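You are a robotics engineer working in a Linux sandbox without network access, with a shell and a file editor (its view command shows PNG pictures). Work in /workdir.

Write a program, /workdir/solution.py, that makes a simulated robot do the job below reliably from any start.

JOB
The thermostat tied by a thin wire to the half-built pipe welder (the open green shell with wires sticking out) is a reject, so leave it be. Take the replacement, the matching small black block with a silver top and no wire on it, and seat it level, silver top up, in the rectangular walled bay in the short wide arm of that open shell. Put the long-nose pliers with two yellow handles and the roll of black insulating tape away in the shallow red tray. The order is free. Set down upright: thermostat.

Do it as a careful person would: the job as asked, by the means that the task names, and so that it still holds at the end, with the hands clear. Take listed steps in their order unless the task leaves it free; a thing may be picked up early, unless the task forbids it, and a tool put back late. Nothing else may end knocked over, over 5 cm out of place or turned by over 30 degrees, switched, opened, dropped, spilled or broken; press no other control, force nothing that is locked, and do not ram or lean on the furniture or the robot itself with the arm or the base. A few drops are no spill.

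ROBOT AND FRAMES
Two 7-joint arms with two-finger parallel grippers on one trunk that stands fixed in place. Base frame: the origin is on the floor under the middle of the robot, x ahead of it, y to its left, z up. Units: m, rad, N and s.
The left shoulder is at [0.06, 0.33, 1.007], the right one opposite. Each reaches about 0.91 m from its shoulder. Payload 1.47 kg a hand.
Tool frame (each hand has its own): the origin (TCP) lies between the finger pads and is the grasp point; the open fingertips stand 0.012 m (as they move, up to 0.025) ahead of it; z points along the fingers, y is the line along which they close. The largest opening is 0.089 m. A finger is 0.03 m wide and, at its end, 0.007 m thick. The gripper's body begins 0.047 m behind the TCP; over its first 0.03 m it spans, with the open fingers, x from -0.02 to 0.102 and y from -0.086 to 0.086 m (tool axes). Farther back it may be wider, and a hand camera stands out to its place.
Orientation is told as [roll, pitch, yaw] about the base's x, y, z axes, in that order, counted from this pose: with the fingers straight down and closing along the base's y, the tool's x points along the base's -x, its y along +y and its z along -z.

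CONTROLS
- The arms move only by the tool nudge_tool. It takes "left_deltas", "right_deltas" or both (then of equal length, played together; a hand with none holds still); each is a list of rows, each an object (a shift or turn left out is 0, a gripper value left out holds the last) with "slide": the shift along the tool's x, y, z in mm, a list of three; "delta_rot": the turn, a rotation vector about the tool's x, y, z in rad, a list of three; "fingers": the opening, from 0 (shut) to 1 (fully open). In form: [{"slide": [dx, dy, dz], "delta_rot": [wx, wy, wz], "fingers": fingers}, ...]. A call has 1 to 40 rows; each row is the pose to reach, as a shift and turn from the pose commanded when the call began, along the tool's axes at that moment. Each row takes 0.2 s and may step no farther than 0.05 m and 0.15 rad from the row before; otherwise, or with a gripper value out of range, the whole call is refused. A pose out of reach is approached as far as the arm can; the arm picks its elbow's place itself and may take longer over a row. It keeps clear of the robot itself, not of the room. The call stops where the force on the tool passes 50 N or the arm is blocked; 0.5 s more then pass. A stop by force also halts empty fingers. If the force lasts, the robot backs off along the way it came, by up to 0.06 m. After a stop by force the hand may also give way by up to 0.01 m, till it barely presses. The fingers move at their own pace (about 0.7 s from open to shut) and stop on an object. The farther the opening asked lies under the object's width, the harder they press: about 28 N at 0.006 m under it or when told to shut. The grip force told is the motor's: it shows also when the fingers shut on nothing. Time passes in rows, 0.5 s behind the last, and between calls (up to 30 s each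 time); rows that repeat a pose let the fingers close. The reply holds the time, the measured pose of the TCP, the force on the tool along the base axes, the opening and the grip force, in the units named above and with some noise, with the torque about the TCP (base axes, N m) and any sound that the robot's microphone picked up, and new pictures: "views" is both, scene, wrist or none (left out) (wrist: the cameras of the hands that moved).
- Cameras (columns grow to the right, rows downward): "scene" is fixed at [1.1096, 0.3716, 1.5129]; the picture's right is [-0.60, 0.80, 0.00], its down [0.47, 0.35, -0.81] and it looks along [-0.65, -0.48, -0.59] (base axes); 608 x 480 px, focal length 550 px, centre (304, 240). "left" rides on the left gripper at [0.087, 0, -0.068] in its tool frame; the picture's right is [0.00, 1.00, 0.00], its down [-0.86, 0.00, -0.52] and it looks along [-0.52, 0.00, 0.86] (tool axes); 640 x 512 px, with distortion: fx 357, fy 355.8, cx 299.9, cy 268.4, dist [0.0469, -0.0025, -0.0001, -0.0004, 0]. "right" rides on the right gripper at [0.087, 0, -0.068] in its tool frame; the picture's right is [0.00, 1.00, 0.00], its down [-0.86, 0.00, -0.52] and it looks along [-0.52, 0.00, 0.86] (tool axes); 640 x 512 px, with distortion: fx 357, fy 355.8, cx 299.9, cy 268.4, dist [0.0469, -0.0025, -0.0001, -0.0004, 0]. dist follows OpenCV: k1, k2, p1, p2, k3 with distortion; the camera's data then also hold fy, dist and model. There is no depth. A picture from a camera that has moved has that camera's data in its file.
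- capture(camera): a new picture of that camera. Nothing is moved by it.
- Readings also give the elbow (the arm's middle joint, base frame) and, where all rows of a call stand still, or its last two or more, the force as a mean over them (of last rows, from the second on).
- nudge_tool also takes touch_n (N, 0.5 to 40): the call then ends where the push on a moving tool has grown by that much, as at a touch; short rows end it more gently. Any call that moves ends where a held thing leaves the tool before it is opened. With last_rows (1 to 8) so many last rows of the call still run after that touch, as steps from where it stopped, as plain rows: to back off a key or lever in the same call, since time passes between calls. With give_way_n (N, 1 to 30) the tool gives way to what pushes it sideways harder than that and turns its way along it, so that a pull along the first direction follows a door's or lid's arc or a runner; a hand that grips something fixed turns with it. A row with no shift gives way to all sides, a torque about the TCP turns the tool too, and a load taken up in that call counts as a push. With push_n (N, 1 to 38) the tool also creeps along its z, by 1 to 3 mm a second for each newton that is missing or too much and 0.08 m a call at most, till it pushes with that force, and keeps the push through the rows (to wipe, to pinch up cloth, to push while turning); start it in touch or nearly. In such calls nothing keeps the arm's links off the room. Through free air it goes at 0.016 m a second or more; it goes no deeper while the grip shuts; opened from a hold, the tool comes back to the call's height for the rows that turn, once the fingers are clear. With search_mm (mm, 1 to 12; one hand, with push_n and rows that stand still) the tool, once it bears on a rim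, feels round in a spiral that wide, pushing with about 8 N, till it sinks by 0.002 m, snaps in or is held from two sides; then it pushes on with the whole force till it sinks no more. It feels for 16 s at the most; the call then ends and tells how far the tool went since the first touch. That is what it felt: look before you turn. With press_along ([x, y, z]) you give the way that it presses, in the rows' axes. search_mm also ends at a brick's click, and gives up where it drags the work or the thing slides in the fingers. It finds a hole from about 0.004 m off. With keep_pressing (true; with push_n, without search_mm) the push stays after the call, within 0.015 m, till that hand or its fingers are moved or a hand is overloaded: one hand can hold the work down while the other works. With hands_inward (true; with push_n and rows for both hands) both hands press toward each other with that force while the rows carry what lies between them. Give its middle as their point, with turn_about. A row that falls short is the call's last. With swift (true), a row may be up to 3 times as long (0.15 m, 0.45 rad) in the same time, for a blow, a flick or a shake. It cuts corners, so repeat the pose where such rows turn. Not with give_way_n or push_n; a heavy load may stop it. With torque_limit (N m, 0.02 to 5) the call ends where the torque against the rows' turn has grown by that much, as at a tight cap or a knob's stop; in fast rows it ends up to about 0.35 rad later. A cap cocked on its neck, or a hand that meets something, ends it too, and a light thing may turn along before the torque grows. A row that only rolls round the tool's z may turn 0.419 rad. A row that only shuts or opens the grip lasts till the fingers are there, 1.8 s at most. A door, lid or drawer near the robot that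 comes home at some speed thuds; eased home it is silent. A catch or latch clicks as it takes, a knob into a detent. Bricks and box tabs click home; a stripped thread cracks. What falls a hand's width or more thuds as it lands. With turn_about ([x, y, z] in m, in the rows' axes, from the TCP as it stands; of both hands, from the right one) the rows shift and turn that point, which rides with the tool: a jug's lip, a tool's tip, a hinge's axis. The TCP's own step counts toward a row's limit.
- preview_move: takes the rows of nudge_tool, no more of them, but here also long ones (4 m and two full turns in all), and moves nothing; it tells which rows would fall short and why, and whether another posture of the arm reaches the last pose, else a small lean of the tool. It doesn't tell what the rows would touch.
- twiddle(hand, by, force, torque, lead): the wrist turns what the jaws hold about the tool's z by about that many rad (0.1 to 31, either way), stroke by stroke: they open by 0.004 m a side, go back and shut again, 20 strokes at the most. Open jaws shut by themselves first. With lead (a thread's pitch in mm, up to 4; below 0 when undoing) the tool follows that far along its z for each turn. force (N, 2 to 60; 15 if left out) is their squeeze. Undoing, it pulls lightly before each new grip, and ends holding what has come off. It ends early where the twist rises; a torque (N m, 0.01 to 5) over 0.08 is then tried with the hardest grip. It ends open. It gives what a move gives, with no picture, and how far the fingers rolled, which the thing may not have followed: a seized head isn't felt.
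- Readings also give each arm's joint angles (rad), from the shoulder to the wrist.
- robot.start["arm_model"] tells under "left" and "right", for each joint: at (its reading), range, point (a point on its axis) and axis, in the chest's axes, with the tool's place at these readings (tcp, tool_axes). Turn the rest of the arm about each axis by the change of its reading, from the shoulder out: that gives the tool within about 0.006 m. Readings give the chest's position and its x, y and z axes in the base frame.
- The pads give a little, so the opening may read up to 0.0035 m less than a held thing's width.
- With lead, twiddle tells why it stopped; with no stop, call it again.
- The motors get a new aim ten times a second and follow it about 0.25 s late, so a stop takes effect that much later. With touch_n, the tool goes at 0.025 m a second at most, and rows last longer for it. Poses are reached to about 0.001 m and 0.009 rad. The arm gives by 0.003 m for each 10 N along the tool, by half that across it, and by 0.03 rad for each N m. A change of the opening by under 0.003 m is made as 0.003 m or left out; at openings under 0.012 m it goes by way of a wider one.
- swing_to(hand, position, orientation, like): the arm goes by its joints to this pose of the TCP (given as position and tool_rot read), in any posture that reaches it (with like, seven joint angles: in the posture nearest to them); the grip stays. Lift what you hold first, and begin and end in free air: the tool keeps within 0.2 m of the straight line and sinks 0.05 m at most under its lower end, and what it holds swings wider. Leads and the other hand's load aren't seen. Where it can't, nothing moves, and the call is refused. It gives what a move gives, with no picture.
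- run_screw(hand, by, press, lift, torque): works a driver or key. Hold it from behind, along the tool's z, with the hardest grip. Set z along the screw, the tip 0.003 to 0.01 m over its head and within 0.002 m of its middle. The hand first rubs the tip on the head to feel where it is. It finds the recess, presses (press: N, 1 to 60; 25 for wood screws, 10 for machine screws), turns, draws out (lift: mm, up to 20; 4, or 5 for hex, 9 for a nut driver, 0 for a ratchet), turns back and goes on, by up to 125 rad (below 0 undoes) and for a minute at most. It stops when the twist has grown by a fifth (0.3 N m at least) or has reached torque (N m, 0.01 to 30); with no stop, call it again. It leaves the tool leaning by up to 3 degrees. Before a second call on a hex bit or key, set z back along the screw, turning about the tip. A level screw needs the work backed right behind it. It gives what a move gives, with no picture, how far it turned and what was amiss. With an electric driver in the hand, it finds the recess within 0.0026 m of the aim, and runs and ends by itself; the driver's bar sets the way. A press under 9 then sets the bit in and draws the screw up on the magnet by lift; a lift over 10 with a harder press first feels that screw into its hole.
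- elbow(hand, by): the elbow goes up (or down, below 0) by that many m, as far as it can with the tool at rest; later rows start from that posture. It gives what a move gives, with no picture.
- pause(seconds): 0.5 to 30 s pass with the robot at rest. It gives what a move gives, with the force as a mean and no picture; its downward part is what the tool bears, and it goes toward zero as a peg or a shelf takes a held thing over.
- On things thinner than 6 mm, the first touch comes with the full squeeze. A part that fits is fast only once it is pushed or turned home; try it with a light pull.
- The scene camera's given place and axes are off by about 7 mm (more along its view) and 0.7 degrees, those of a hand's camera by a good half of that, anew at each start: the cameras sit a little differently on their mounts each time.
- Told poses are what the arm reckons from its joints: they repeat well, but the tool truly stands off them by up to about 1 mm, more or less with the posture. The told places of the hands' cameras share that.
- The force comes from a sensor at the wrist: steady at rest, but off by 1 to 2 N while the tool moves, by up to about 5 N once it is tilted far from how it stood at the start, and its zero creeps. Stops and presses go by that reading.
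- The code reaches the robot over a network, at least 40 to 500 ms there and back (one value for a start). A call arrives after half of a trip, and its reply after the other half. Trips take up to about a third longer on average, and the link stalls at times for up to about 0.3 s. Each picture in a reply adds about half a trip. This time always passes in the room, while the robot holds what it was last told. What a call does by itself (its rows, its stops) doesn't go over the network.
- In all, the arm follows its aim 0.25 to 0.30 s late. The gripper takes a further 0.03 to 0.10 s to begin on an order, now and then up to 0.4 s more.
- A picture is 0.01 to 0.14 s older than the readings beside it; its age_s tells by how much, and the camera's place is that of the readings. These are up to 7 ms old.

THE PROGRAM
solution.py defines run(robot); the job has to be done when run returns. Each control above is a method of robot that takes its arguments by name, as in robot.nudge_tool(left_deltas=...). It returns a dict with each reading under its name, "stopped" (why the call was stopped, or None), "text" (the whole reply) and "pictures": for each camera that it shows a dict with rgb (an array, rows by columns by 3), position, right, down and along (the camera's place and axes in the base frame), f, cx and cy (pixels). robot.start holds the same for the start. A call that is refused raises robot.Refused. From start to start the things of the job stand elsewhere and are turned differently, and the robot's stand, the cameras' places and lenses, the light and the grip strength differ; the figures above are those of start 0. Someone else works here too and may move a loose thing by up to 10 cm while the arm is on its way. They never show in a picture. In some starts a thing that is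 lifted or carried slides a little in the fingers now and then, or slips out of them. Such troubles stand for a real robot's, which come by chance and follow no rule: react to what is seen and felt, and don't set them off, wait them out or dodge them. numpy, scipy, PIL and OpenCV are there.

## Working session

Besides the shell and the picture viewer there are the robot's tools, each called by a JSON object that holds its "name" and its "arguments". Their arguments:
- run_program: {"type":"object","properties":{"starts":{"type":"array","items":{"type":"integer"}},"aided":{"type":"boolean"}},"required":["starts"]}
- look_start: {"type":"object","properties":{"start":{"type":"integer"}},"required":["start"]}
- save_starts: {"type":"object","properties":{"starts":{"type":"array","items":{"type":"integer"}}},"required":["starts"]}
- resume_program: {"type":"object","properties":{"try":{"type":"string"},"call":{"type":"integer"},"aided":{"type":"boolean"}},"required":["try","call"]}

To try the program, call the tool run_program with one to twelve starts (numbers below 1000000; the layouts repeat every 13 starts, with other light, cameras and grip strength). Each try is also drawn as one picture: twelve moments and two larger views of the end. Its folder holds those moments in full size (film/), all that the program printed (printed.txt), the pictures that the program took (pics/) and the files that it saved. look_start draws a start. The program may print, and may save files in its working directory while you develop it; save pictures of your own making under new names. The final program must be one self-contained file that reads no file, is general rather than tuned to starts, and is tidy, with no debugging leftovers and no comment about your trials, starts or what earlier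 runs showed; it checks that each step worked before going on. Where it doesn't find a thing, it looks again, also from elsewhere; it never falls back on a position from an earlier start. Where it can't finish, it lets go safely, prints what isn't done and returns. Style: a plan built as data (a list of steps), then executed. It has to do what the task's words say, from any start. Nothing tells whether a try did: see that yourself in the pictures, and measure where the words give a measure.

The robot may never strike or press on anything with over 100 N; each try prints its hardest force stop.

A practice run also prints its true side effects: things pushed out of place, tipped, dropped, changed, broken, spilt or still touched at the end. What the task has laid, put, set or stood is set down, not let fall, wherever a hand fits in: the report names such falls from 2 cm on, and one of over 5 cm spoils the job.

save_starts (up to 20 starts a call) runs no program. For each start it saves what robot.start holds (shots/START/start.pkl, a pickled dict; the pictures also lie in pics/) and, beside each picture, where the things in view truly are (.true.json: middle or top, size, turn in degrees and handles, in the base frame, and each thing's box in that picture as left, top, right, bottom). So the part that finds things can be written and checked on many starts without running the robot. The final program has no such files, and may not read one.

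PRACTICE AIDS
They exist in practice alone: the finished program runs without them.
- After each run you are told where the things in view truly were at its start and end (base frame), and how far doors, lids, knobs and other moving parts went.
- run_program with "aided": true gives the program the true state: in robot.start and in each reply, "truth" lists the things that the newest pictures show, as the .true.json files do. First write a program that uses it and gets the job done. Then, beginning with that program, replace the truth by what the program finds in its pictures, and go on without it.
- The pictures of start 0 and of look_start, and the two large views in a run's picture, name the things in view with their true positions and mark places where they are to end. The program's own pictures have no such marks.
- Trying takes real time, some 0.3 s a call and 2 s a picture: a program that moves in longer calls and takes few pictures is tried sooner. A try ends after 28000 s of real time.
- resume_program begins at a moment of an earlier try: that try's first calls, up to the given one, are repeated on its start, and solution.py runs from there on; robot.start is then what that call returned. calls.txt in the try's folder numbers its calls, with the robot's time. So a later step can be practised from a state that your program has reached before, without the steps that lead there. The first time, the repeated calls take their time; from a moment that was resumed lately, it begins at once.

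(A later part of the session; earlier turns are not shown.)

```bash
cd /workdir; ls; ls src tools runs; wc -l src/*.py; cat src/10_geometry.py src/20_views.py
```

```text
pics
runs
shots
solution.py
src
start0
tools
view
runs:
002_start0
003_start0
004_start0
004_start11
005_start0
006_start1
006_start10
006_start11
006_start12
006_start2
006_start3
006_start4
006_start5
006_start6
006_start7
006_start8
006_start9

src:
10_geometry.py
20_views.py
30_things.py
40_calibration.py
50_hand.py
60_planning.py

tools:
calib.py
cam.py
dev.py
fing.py
meas0.py
mont.py
motion.py
summ.py
t1.py
t2.py
t3.py
t4.py
v1.py
v2.py
v3.py
v4.py
v5.py
v6.py
   79 src/10_geometry.py
  215 src/20_views.py
  211 src/30_things.py
   27 src/40_calibration.py
  126 src/50_hand.py
  223 src/60_planning.py
  881 total
"""Seat the spare thermostat in the pipe welder's bay; put pliers and tape in the red tray.

Things are found by matching their shapes in the hand cameras' pictures. Grasps and places
are chosen by checking the gripper's shape and the arm's reach against what was seen.
Lengths are in m and angles in rad; a pose is a 4 x 4 matrix in the base frame.
"""
from dataclasses import dataclass

import cv2
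import numpy as np
from scipy.spatial.transform import Rotation

MM = 0.001
BENCH = 0.800                               # height of the bench top
UP = np.array([0.0, 0.0, 1.0])


class Trouble(Exception):
    """A step did not work; the text says why."""


# ---------------------------------------------------------------- poses

def turn(vector):
    return Rotation.from_rotvec(vector).as_matrix()


def pose(position=(0, 0, 0), rotation=None):
    matrix = np.eye(4)
    matrix[:3, 3] = position
    if rotation is not None:
        matrix[:3, :3] = rotation
    return matrix


def flat_pose(x, y, z, yaw):
    return pose((x, y, z), turn(yaw * UP))


def shifted(matrix, shift):
    return pose(matrix[:3, 3] + shift, matrix[:3, :3])


def moved(matrix, points):
    return np.asarray(points) @ matrix[:3, :3].T + matrix[:3, 3]


def inverse(matrix):
    return np.linalg.inv(matrix)


def heading(matrix):
    return np.arctan2(matrix[1, 0], matrix[0, 0])


def tilt(matrix):
    return np.arccos(np.clip(matrix[2, 2], -1, 1))


def levelled(matrix):
    return flat_pose(*matrix[:3, 3], heading(matrix))


def apart(a, b):
    """Distance between two poses as seen from above."""
    return np.linalg.norm(a[:2, 3] - b[:2, 3])


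def wrapped(angle, period=2 * np.pi):
    return (angle + period / 2) % period - period / 2


def unit(vectors):
    return vectors / (np.linalg.norm(vectors, axis=-1, keepdims=True) + 1e-12)


def bearing(angle):
    return np.array([np.cos(angle), np.sin(angle), 0.0])


# ---------------------------------------------------------------- pictures

FULL_OPENING = 0.0888
CAMERA_DIP = np.radians(31.2)
CAMERA_ON_TOOL = pose((0.087, 0, -0.068), np.array([
    [0, -np.cos(CAMERA_DIP), -np.sin(CAMERA_DIP)],
    [1, 0, 0],
    [0, -np.sin(CAMERA_DIP), np.cos(CAMERA_DIP)]]))


def fingertip(opening):
    """How far the fingertips stand ahead of the TCP; they ride on swinging links."""
    return np.sqrt(0.055 ** 2 - (opening / 2 - 0.009) ** 2) - 0.030


def sample(image, pixels):
    """A picture's values at a two-dimensional array of pixels."""
    pixels = np.nan_to_num(pixels).clip(-1e4, 1e4).astype(np.float32)
    return cv2.remap(image, pixels[..., 0], pixels[..., 1], cv2.INTER_LINEAR,
                     borderMode=cv2.BORDER_REPLICATE)


def blur(image, sigma):
    return cv2.GaussianBlur(image, (0, 0), sigma)


def ramp(values, zero, one):
    return np.clip((values - zero) / (one - zero), 0, 1)


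class View:
    """One picture with its camera. `mount` is the camera's offset from its told place."""

    def __init__(self, picture, mount=None, opening=None, bench_rgb=None):
        self.rgb = picture["rgb"].astype(np.float32)
        axes = np.array([picture["right"], picture["down"], picture["along"]]).T
        self.told = pose(picture["position"], Rotation.from_matrix(axes).as_matrix())
        self.focal = np.array([picture["f"], picture.get("fy", picture["f"])])
        self.centre = np.array([picture["cx"], picture["cy"]])
        self.radial = np.array(picture.get("dist", (0, 0)))[:2]
        self.opening = opening
        self.camera = self.told if mount is None else self.told @ mount
        self.eye = self.camera[:3, 3]
        self.tool = self.told @ inverse(CAMERA_ON_TOOL)
        self.frame = np.zeros(self.rgb.shape[:2], np.float32)
        self.frame[3:-3, 3:-3] = 1
        self.clear = self.frame.copy()
        if opening is not None:
            self.mask_fingers()
        self.bench_rgb = self.commonest_colour() if bench_rgb is None else bench_rgb
        self.colours = {}

    def commonest_colour(self):
        """The bench's colour: the median of the dull pixels over the work area."""
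        points = np.mgrid[0.6:0.95:0.005, -0.45:0.3:0.005, BENCH:BENCH:1j].reshape(3, -1).T
        colours = sample(self.rgb, self.pixels(points)[None])[0] + 8
        dull = self.shows(points) & (colours.max(axis=1) < 1.7 * colours.min(axis=1))
        return np.median(colours[dull] if dull.any() else colours, axis=0)

    def mask_fingers(self):
        tip, half = fingertip(self.opening), self.opening / 2
        for side in (1, -1):
            corners = [(x, side * (half + y), tip + z) for x in (-0.016, 0.016) for y, z in
                       ((0, 0), (0.008, 0), (0.014, -0.008), (0.024, -0.05), (-0.004, -0.06))]
            hull = cv2.convexHull(self.pixels(moved(self.tool, corners)).astype(np.int32))
            cv2.fillConvexPoly(self.clear, hull, 0)

    def pixels(self, points):
        local = (np.asarray(points) - self.eye) @ self.camera[:3, :3]
        ray = local[..., :2] / np.maximum(local[..., 2:], 1e-3)
        square = np.minimum(np.sum(ray * ray, axis=-1, keepdims=True), 4.0)
        return self.centre + self.focal * ray * (1 + square * (self.radial[0] + square * self.radial[1]))

    def shows(self, points):
        return sample(self.clear, self.pixels(points).reshape(1, -1, 2))[0] > 0.99

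    def scale(self, point):
        """Pixels per mm at a point."""
        return self.focal[0] * MM / max((point - self.eye) @ self.camera[:3, 2], 0.03)

    def channel(self, name):
        """A mix of the picture's colours in which one material stands out bright."""
        red, green, blue = cv2.split(self.rgb)
        return {"grey": lambda: (red + green + blue) / 3,
                "steel": lambda: 2 * blue - np.maximum(red, green),
                "green": lambda: green - 0.5 * np.maximum(red, blue),
                "yellow": lambda: np.minimum(red, green) - blue,
                "red": lambda: 200 * (red - green) / (red + green + 30)}[name]()

    def colour(self, name):
        """How much each pixel looks like a material, from 0 to 1; "not ..." gives the rest."""
        if name.startswith("not "):
            return 1 - self.colour(name[4:])
        if name not in self.colours:
            red, green, blue = cv2.split(np.log((blur(self.rgb, 0.7) + 8) / self.bench_rgb))
            rosy, cool, light = red - green, blue - (red + green) / 2, (red + green + blue) / 3
            self.colours[name] = {
                "red": lambda: ramp(rosy, 0.25, 0.45) * ramp(blue - green, -0.4, -0.2),
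                "yellow": lambda: ramp(cool, -0.3, -0.55) * ramp(np.abs(rosy), 0.45, 0.3),
                "green": lambda: ramp(rosy, -0.4, -0.7) * ramp(blue - green, -0.25, -0.45),
                "steel": lambda: ramp(cool, 0.04, 0.11) * ramp(light, -0.6, -0.3) * ramp(np.abs(rosy), 0.4, 0.25),
                "black": lambda: ramp(cool, 0.0, 0.1) * ramp(light, 0.0, -0.2),
                "card": lambda: ramp(light, -0.1, 0.15) * ramp(np.abs(cool + 0.05), 0.3, 0.15),
                "bench": lambda: ramp(np.abs(cool + 0.1), 0.26, 0.18) * ramp(np.abs(light + 0.1), 0.6, 0.4)
                * ramp(np.abs(rosy), 0.35, 0.2)}[name]()
        return self.colours[name]


# ---------------------------------------------------------------- fitting outlines to a picture

RISE, FALL, STEP, RIDGE = range(4)          # what the picture does across a line, going outward


def line(start, end, outward, kind, spacing=1.5):
    """Samples along a straight edge given in mm: rows of point, tangent, outward, kind."""
    start, end = np.array(start, float), np.array(end, float)
    count = max(2, int(np.linalg.norm(end - start) / spacing) + 1)
    rest = np.r_[unit(end - start), outward, kind]
    return np.c_[np.linspace(start, end, count) * MM, np.tile(rest, (count, 1))]


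def circle(x, y, z, radius, kind, count=16):
    angles = np.linspace(0, 2 * np.pi, count, endpoint=False)
    outward = np.c_[np.cos(angles), np.sin(angles), np.zeros(count)]
    return np.c_[(radius * outward + (x, y, z)) * MM, np.cross(UP, outward), outward, np.full(count, kind)]


def project_outline(view, outline, where):
    """Pixels of an outline's samples, with unit tangents and outward normals."""
    points = outline[:, :3]
    pixels = view.pixels(moved(where, points))
    tangent = unit(view.pixels(moved(where, points + 1e-4 * outline[:, 3:6])) - pixels)
    outward = view.pixels(moved(where, points + 1e-4 * outline[:, 6:9])) - pixels
    normal = tangent[:, ::-1] * (1, -1)
    return pixels, tangent, normal * np.sign(np.sum(normal * outward, axis=1, keepdims=True))


def edge_response(image, pixels, tangent, normal, kinds, reach, ridge):
    """How well each sample's kind of edge shows at each offset along its normal."""
    pad = int(round(2 * max(ridge, 1.0)))
    steps = np.arange(-2 * reach - pad, 2 * reach + pad + 1) / 2
    across = pixels[:, None] + steps[:, None] * normal[:, None]
    profile = sum(sample(image, across + k * tangent[:, None]) for k in (-1.2, 0, 1.2)) / 3
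    middle = np.arange(pad, len(steps) - pad)
    rise = profile[:, middle + 2] - profile[:, middle - 2]
    sides = profile[:, middle + pad], profile[:, middle - pad]
    crest = profile[:, middle] - 0.5 * (sides[0] + sides[1]) - 0.15 * np.abs(sides[0] - sides[1])
    response = np.choose(kinds[:, None], [rise, -rise, np.abs(rise), crest])
    return steps[middle], response


def find_edges(image, pixels, tangent, normal, kinds, reach, ridge):
    """Offset (px) of the best edge near each sample, and its strength."""
    steps, response = edge_response(image, pixels, tangent, normal, kinds, reach, ridge)
    best = np.argmax(response * np.exp(-0.5 * (steps / reach) ** 2), axis=1)
    rows, inner = np.arange(len(best)), best.clip(1, len(steps) - 2)
    before, peak, after = (response[rows, inner + k] for k in (-1, 0, 1))
    fraction = np.clip(0.5 * (before - after) / np.minimum(before - 2 * peak + after, -1e-6), -1, 1)
    return steps[inner] + 0.5 * fraction, np.where(best == inner, peak, 0)


def nudged(where, change):
    """A pose shifted and turned about its own origin, along its own axes."""
    return where @ pose(change[:3], turn(change[3:]))


def fit_outline(view, image, outline, start, prior, spread, reaches, contrast, ridge=2.0, seen=None):
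    """Move an outline from `start` onto the picture's edges.

    `spread` says how far each of the six coordinates may stray from `prior`. Gives the pose
    and the share of the outline that lies on an edge of at least that contrast.
    """
    offset, spread = inverse(prior) @ start, np.array(spread, float)
    change = np.r_[offset[:3, 3], Rotation.from_matrix(offset[:3, :3]).as_rotvec()] / spread
    seen, kinds, support = view.clear if seen is None else seen, outline[:, 9].astype(int), 0.0
    for reach in reaches:
        pixels, tangent, normal = project_outline(view, outline, nudged(prior, change * spread))
        offsets, strength = find_edges(image, pixels, tangent, normal, kinds, reach, ridge)
        visible = sample(seen, pixels[None])[0] > 0.99
        used = visible & (strength > contrast)
        points, normal = outline[used, :3], normal[used]
        targets = pixels[used] + offsets[used, None] * normal

        def misses(x):
            return np.sum((view.pixels(moved(nudged(prior, x * spread), points)) - targets) * normal, axis=1)

        for _ in range(5):
            miss = misses(change)
            slope = np.array([(misses(change + 0.01 * axis) - miss) / 0.01 for axis in np.eye(6)])
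            weight = np.minimum(strength[used] / (3 * contrast), 1) / (1 + (miss / max(0.6, reach / 3)) ** 2)
            change = change - np.linalg.solve((slope * weight) @ slope.T + np.eye(6), slope @ (weight * miss) + change)
        support = np.sum(np.abs(misses(change)) < 1.3) / max(visible.sum(), 0.7 * len(outline))
    return nudged(prior, change * spread), support


def best_pose(view, image, outline, poses, contrast, width, seen=None):
    """Of many poses, the one at which the outline shows best; `width` is that of its edges."""
    def picked(picture, across):
        points = outline[:, :3] + across * outline[:, 6:9]
        return sample(picture, view.pixels(points @ poses[:, :3, :3].transpose(0, 2, 1) + poses[:, None, :3, 3]))

    outer, inner = picked(image, width), picked(image, -width)
    crest = picked(image, 0) - np.maximum(outer, inner)
    response = np.choose(outline[None, :, 9].astype(int), [outer - inner, inner - outer, np.abs(outer - inner), crest])
    return poses[np.argmax(np.sum(np.tanh(response / contrast) * picked(view.clear if seen is None else seen, 0), axis=1))]


def poses_around(where, spans, step, turns=((0, 0, 0),)):
    """A pose shifted over a grid along its own axes, with each of the turns."""
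    ticks = [np.arange(-round(span / step), round(span / step) + 1) * step for span in spans]
    shifts = np.stack(np.meshgrid(*ticks), axis=-1).reshape(-1, 3)
    poses = np.tile(np.eye(4), (len(turns), len(shifts), 1, 1))
    poses[..., :3, :3], poses[..., :3, 3] = turn(np.array(turns, float))[:, None], shifts
    return where @ poses.reshape(-1, 4, 4)
```

```bash
cd /workdir; cat src/30_things.py src/40_calibration.py
```

```text
# ---------------------------------------------------------------- the things (sizes in mm)

def box_outline(eye, half_x, half_y, low, top, corner, spacing):
    """The silhouette of a box from `eye`: the lower edge of the sides that face it."""
    edges = []
    for outward, depth, span in (((1, 0), half_x, half_y), ((0, 1), half_y, half_x)):
        for normal in (np.array(outward), -np.array(outward)):
            along = normal[::-1] * (span - corner)
            height = low if normal @ eye[:2] > depth else top
            edges.append(line((*(normal * depth - along), height), (*(normal * depth + along), height),
                              (*normal, 0), FALL, spacing))
    return np.vstack(edges)


def rectangle(half_x, half_y):
    return [(-half_x, -half_y), (half_x, -half_y), (half_x, half_y), (-half_x, half_y), (-half_x, -half_y)]


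def arc(radius, start=0.0, end=2 * np.pi):
    return [radius * bearing(angle)[:2] for angle in np.linspace(start, end, 25)]


def mirrored(points):
    return [(x, -y) for x, y in points]


def spaced(polyline, count):
    """Evenly spaced points along a polyline."""
    way = np.r_[0, np.cumsum(np.linalg.norm(np.diff(polyline, axis=0), axis=1))]
    stops = (np.arange(count) + 0.5) / count * way[-1]
    return np.array([np.interp(stops, way, column) for column in np.transpose(polyline)]).T


def thermostat_outline(eye):
    return np.vstack([box_outline(eye, 14.4, 11.3, 14.5, 17, 1.0, 1.2), circle(0, 0, 30, 2.4, STEP, 12)])


def shell_outline(_):
    """Rims, ribs and bosses of the open shell; the origin lies under the middle of the bay."""
    along_x = [line((start, y, 21.8), (end, y, 21.8), (0, 1, 0), RIDGE)
               for start, end, y in ((-38, 3, 20.05), (-38, 7, -20.05))]
    along_y = [line((x, start, z), (x, end, z), (1, 0, 0), RIDGE) for x, start, end, z in (
        (-42.1, -10, 10, 21.8), (54.7, -17, -5, 21.8), (12.2, -30, -60, 21.5), (44, -30, -60, 21.5),
        (13.7, -8, 12, 10.4), (-13.7, -8, 12, 10.4))]
    bosses = [circle(x, y, 21.3, 2.3, RIDGE, 10) for x, y in ((-36.2, 14.4), (-37.1, -14.5), (49.6, 0.1))]
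    return np.vstack(along_x + along_y + bosses)


HANDLE = [(-28, 9.3), (-40, 12.5), (-50, 14.2), (-60, 15.3), (-70, 15.7), (-80, 15.6), (-90, 15), (-102, 13.5)]
PLIERS_SIDE = [(-110, 13), (-100, 19), (-90, 22), (-70, 24), (-50, 21), (-30, 14), (-22, 14.5), (-20, 9.5),
               (-3, 8.7), (20, 6), (60, 1.5)]
PLIERS_EDGE = PLIERS_SIDE + mirrored(PLIERS_SIDE)[::-1]


def pliers_outline(_):
    """The yellow handles and their collars; the origin lies under the pivot."""
    handles = [line((*a, 8), (*b, 8), (0, 1, 0), RIDGE, 3.0)[:-1]
               for path in (HANDLE, mirrored(HANDLE)) for a, b in zip(path, path[1:])]
    collars = [line((-21.3, side * 5, 9), (-21.3, side * 11, 9), (1, 0, 0), FALL, 1.0) for side in (1, -1)]
    return np.vstack(handles + collars)


def tape_outline(_):
    return circle(0, 0, 19, 19, RIDGE, 48)


def tray_outline(eye):
    return box_outline(eye, 65, 85, 1, 29, 8, 4.0)


@dataclass(eq=False)
class Kind:
    """How a thing looks, and what room it takes."""
    name: str
    period: float           # turn after which it looks the same; 0 for a round thing
    patches: list           # (colour, polyline) that make up its top view
    level: float            # height of that top view
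    cell: float             # and its grain
    slack: tuple            # how far a match of the top view may be off: mm, rad
    outline: object         # eye -> edges for the fine fit
    channel: str            # in which channel those edges show
    contrast: float         # how strongly at least
    blend: float            # and over what width
    loose: tuple            # how far it may stand off the bench: m, rad
    solids: list            # (polyline, width, height); a width of 0 fills the polyline


THERMOSTAT = Kind(
    name="thermostat", period=np.pi, level=17, cell=2.0, slack=(5, 1.5),
    patches=[("steel", rectangle(11, 8)), ("not steel", rectangle(20, 17)[:3]), ("not steel", rectangle(20, 17)[2:])],
    outline=thermostat_outline, channel="steel", contrast=8, blend=1.5, loose=(0.0005, 0.005),
    solids=[(rectangle(16.5, 11.3), 0, 17), (arc(5), 0, 30)])
SHELL = Kind(
    name="shell", period=2 * np.pi, level=20, cell=4.0, slack=(16, 0.15),
    patches=[("green", [(-5, -14), (-36, -14), (-36, 26), (-5, 26)]), ("green", [(20, -30), (22, -135)]),
             ("green", [(38, -30), (36, -135)]), ("not green", [(-38, -33), (0, -33), (2, -130)]),
             ("not green", [(68, 20), (68, -33), (56, -130)]), ("not green", [(-54, -18), (-54, 25)]),
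             ("not green", [(15, 42), (50, 42)])],
    outline=shell_outline, channel="green", contrast=4, blend=1.8, loose=(0.0005, 0.003),
    solids=[([(-44, -22), (10, -22), (12, -150), (44, -150), (46, -22), (57, -22), (57, 35), (-44, 35)], 0, 24),
            ([(0, 30), (60, 30), (60, 125), (0, 125)], 0, 42)])
PLIERS = Kind(
    name="pliers", period=2 * np.pi, level=8, cell=2.5, slack=(10, 0.06),
    patches=[("yellow", HANDLE), ("yellow", mirrored(HANDLE)), ("not yellow", [(-45, 0), (-105, 0)]),
             ("not yellow", [(-15, 8), (10, 8), (10, -8), (-15, -8)]), ("steel", [(0, 0), (35, 0)])],
    outline=pliers_outline, channel="yellow", contrast=15, blend=5.0, loose=(0.001, 0.02),
    solids=[(PLIERS_EDGE, 0, 12)])
TAPE = Kind(
    name="tape", period=0.0, level=19, cell=1.5, slack=(4, 0.0),
    patches=[(colour, arc(radius, k * np.pi / 2, (k + 1) * np.pi / 2))
             for k in range(4) for colour, radius in (("card", 19), ("black", 26))],
    outline=tape_outline, channel="grey", contrast=15, blend=3.0, loose=(0.002, 0.05),
    solids=[(arc(31), 0, 19)])
TRAY = Kind(
    name="tray", period=np.pi, level=30, cell=4.0, slack=(10, 0.12),
    patches=[(colour, rectangle(65 + grow, 85 + grow)[k:k + 2])
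             for k in range(4) for colour, grow in (("red", -8), ("not red", 14))],
    outline=tray_outline, channel="red", contrast=12, blend=4.0, loose=(0.004, 0.04),
    solids=[(rectangle(63, 83), 4, 30)])


# ---------------------------------------------------------------- finding things in a picture

class Grid:
    """A square raster over the bench."""

    def __init__(self, centre, half, cell):
        self.cell, self.count = cell, 2 * int(np.ceil(half / cell)) + 1
        self.corner = np.asarray(centre[:2]) - cell * (self.count // 2)

    def blank(self):
        return np.zeros((self.count, self.count), np.float32)

    def points(self, height):
        x, y = np.meshgrid(*(self.corner[:, None] + self.cell * np.arange(self.count)))
        return np.stack([x, y, np.full(x.shape, height)], axis=-1)

    def cells(self, points):
        return (points[..., :2] - self.corner) / self.cell

    def drawn(self, where, polyline, width):
        """A thing's polyline (mm) as a mask; a width of 0 fills it."""
        points = moved(where, np.c_[polyline, np.zeros(len(polyline))] * MM)
        corners, mask = [np.round(16 * self.cells(points)).astype(np.int32)], self.blank()
        if width:
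            return cv2.polylines(mask, corners, False, 1, max(1, round(width * MM / self.cell)), shift=4)
        return cv2.fillPoly(mask, corners, 1, shift=4)


@dataclass(eq=False)
class Sighting:
    pose: np.ndarray
    likeness: float         # how well the colours match, 0 to 1
    support: float          # share of the outline that lies on edges

    @property
    def quality(self):
        return self.likeness * self.support


def likely_places(view, kind, centre, radius, count):
    """The best matches of a thing's top view within `radius`: pairs of pose and likeness."""
    patches = [(colour, spaced(polyline, 10) / kind.cell) for colour, polyline in kind.patches]
    rim = int(max(np.linalg.norm(spots, axis=1).max() for _, spots in patches)) + 1
    grid = Grid(centre, radius + rim * kind.cell * MM, kind.cell * MM)
    points = grid.points(BENCH + kind.level * MM)
    pixels, size = view.pixels(points), grid.count - 2 * rim
    clear = sample(view.clear, pixels)
    maps = {colour: blur(clear * sample(view.colour(colour), pixels) + (1 - clear) * (0.7 if "not" in colour else 0.3), 0.5)
            for colour, _ in patches}
    yaws = np.linspace(0, kind.period, max(1, round(kind.period * rim / 2.5)), endpoint=False)
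    scores = np.ones((len(yaws), size, size), np.float32)
    for score, yaw in zip(scores, yaws):
        for colour, spots in patches:
            offsets = np.round(spots @ turn(yaw * UP)[:2, :2].T).astype(int) + rim
            score *= sum(maps[colour][y:y + size, x:x + size] for x, y in offsets) / len(offsets)
    points = points[rim:-rim, rim:-rim]
    best = scores.max(axis=0) ** (1 / len(patches)) * (np.linalg.norm(points[..., :2] - centre[:2], axis=-1) <= radius)
    places = []
    while len(places) < count and best.max() > max([0.45] + [likeness - 0.2 for _, likeness in places]):
        row, column = np.unravel_index(best.argmax(), best.shape)
        places.append((flat_pose(*points[row, column, :2], BENCH, yaws[scores[:, row, column].argmax()]), best[row, column]))
        cv2.circle(best, (int(column), int(row)), round(0.025 / grid.cell), 0, -1)
    return places


def fit_thing(view, kind, start):
    """Fit a thing's outline near a level pose on the bench; gives its pose and the support."""
    image, scale = view.channel(kind.channel), view.scale(start[:3, 3])
    outline = kind.outline(moved(inverse(start), view.eye) / MM)
    (shift, swing), step = kind.slack, min(kind.blend, 2.5) * 0.8 * MM
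    count = int(np.ceil(swing * np.linalg.norm(outline[:, :2], axis=1).max() / step))
    turns = np.linspace(-swing, swing, 2 * count + 1)[:, None] * UP
    start = best_pose(view, blur(image, 1.0), outline[::2], poses_around(start, (shift * MM, shift * MM, 0), step, turns),
                      3 * kind.contrast, kind.blend * MM)
    outline = kind.outline(moved(inverse(start), view.eye) / MM)
    height, lean = kind.loose
    spread = (0.01, 0.01, height, lean, lean, 0.2 if kind.period else 1e-4)
    reaches = np.round(np.geomspace(max(3, kind.blend * scale), 2, 3)).astype(int)
    return fit_outline(view, image, outline, start, start, spread, reaches, kind.contrast, max(1.5, kind.blend * scale))


def sightings(view, kind, centre, radius, count=3):
    """Everything like that thing within `radius` of `centre`, the best first."""
    found = []
    for start, likeness in likely_places(view, kind, np.asarray(centre), radius, count):
        where, support = fit_thing(view, kind, start)
        found.append(Sighting(where, likeness, support))
    return sorted(found, key=lambda sighting: -sighting.quality)


# ---------------------------------------------------------------- where a hand camera really sits

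def finger_outline(opening):
    """The edges of both dark fingers as their own camera sees them, in the tool frame."""
    tip, half, edges = fingertip(opening) / MM, opening / 2 / MM, []
    for side in (1, -1):
        for start, end, outward, spacing in (
                ((16.0, 3, -3.0), (16.0, 5.5, -3.0), (0, 0, 1), 0.35),
                ((10, 0, -2.45), (-10, 0, -2.45), (0, -1, 0), 1.5),
                ((-14, 0, -6), (-14, 0, -28), (0, -1, 0), 1.5),
                ((16.6, 6.8, -3), (16.6, 6.8, -11), (0, 1, 0), 1.0),
                ((8.6, 13.8, -13), (8.6, 13.8, -30), (0, 1, 0), 1.5),
                ((8.6, 9, -9.8), (8.6, 10.5, -9.8), (0, 0, 1), 0.35)):
            ends = (np.array([start, end]) + (0, half, tip)) * (1, side, 1)
            edges.append(line(*ends, np.multiply(outward, (1, side, 1)), RISE, spacing))
    return np.vstack(edges)


def camera_mount(picture, opening):
    """The camera's offset from its told place, found from the fingers; and the fit's support."""
    view, outline = View(picture), finger_outline(opening)
    image = view.channel("grey")
    start = best_pose(view, blur(image, 1.5), outline, poses_around(view.tool, (0.009,) * 3, 0.0012), 15, 0.0006)
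    seeming, support = fit_outline(view, image, outline, start, view.tool, [0.007] * 3 + [0.008] * 3, (6, 4, 3, 2), 6)
    return inverse(CAMERA_ON_TOOL) @ inverse(seeming) @ view.told, support
```

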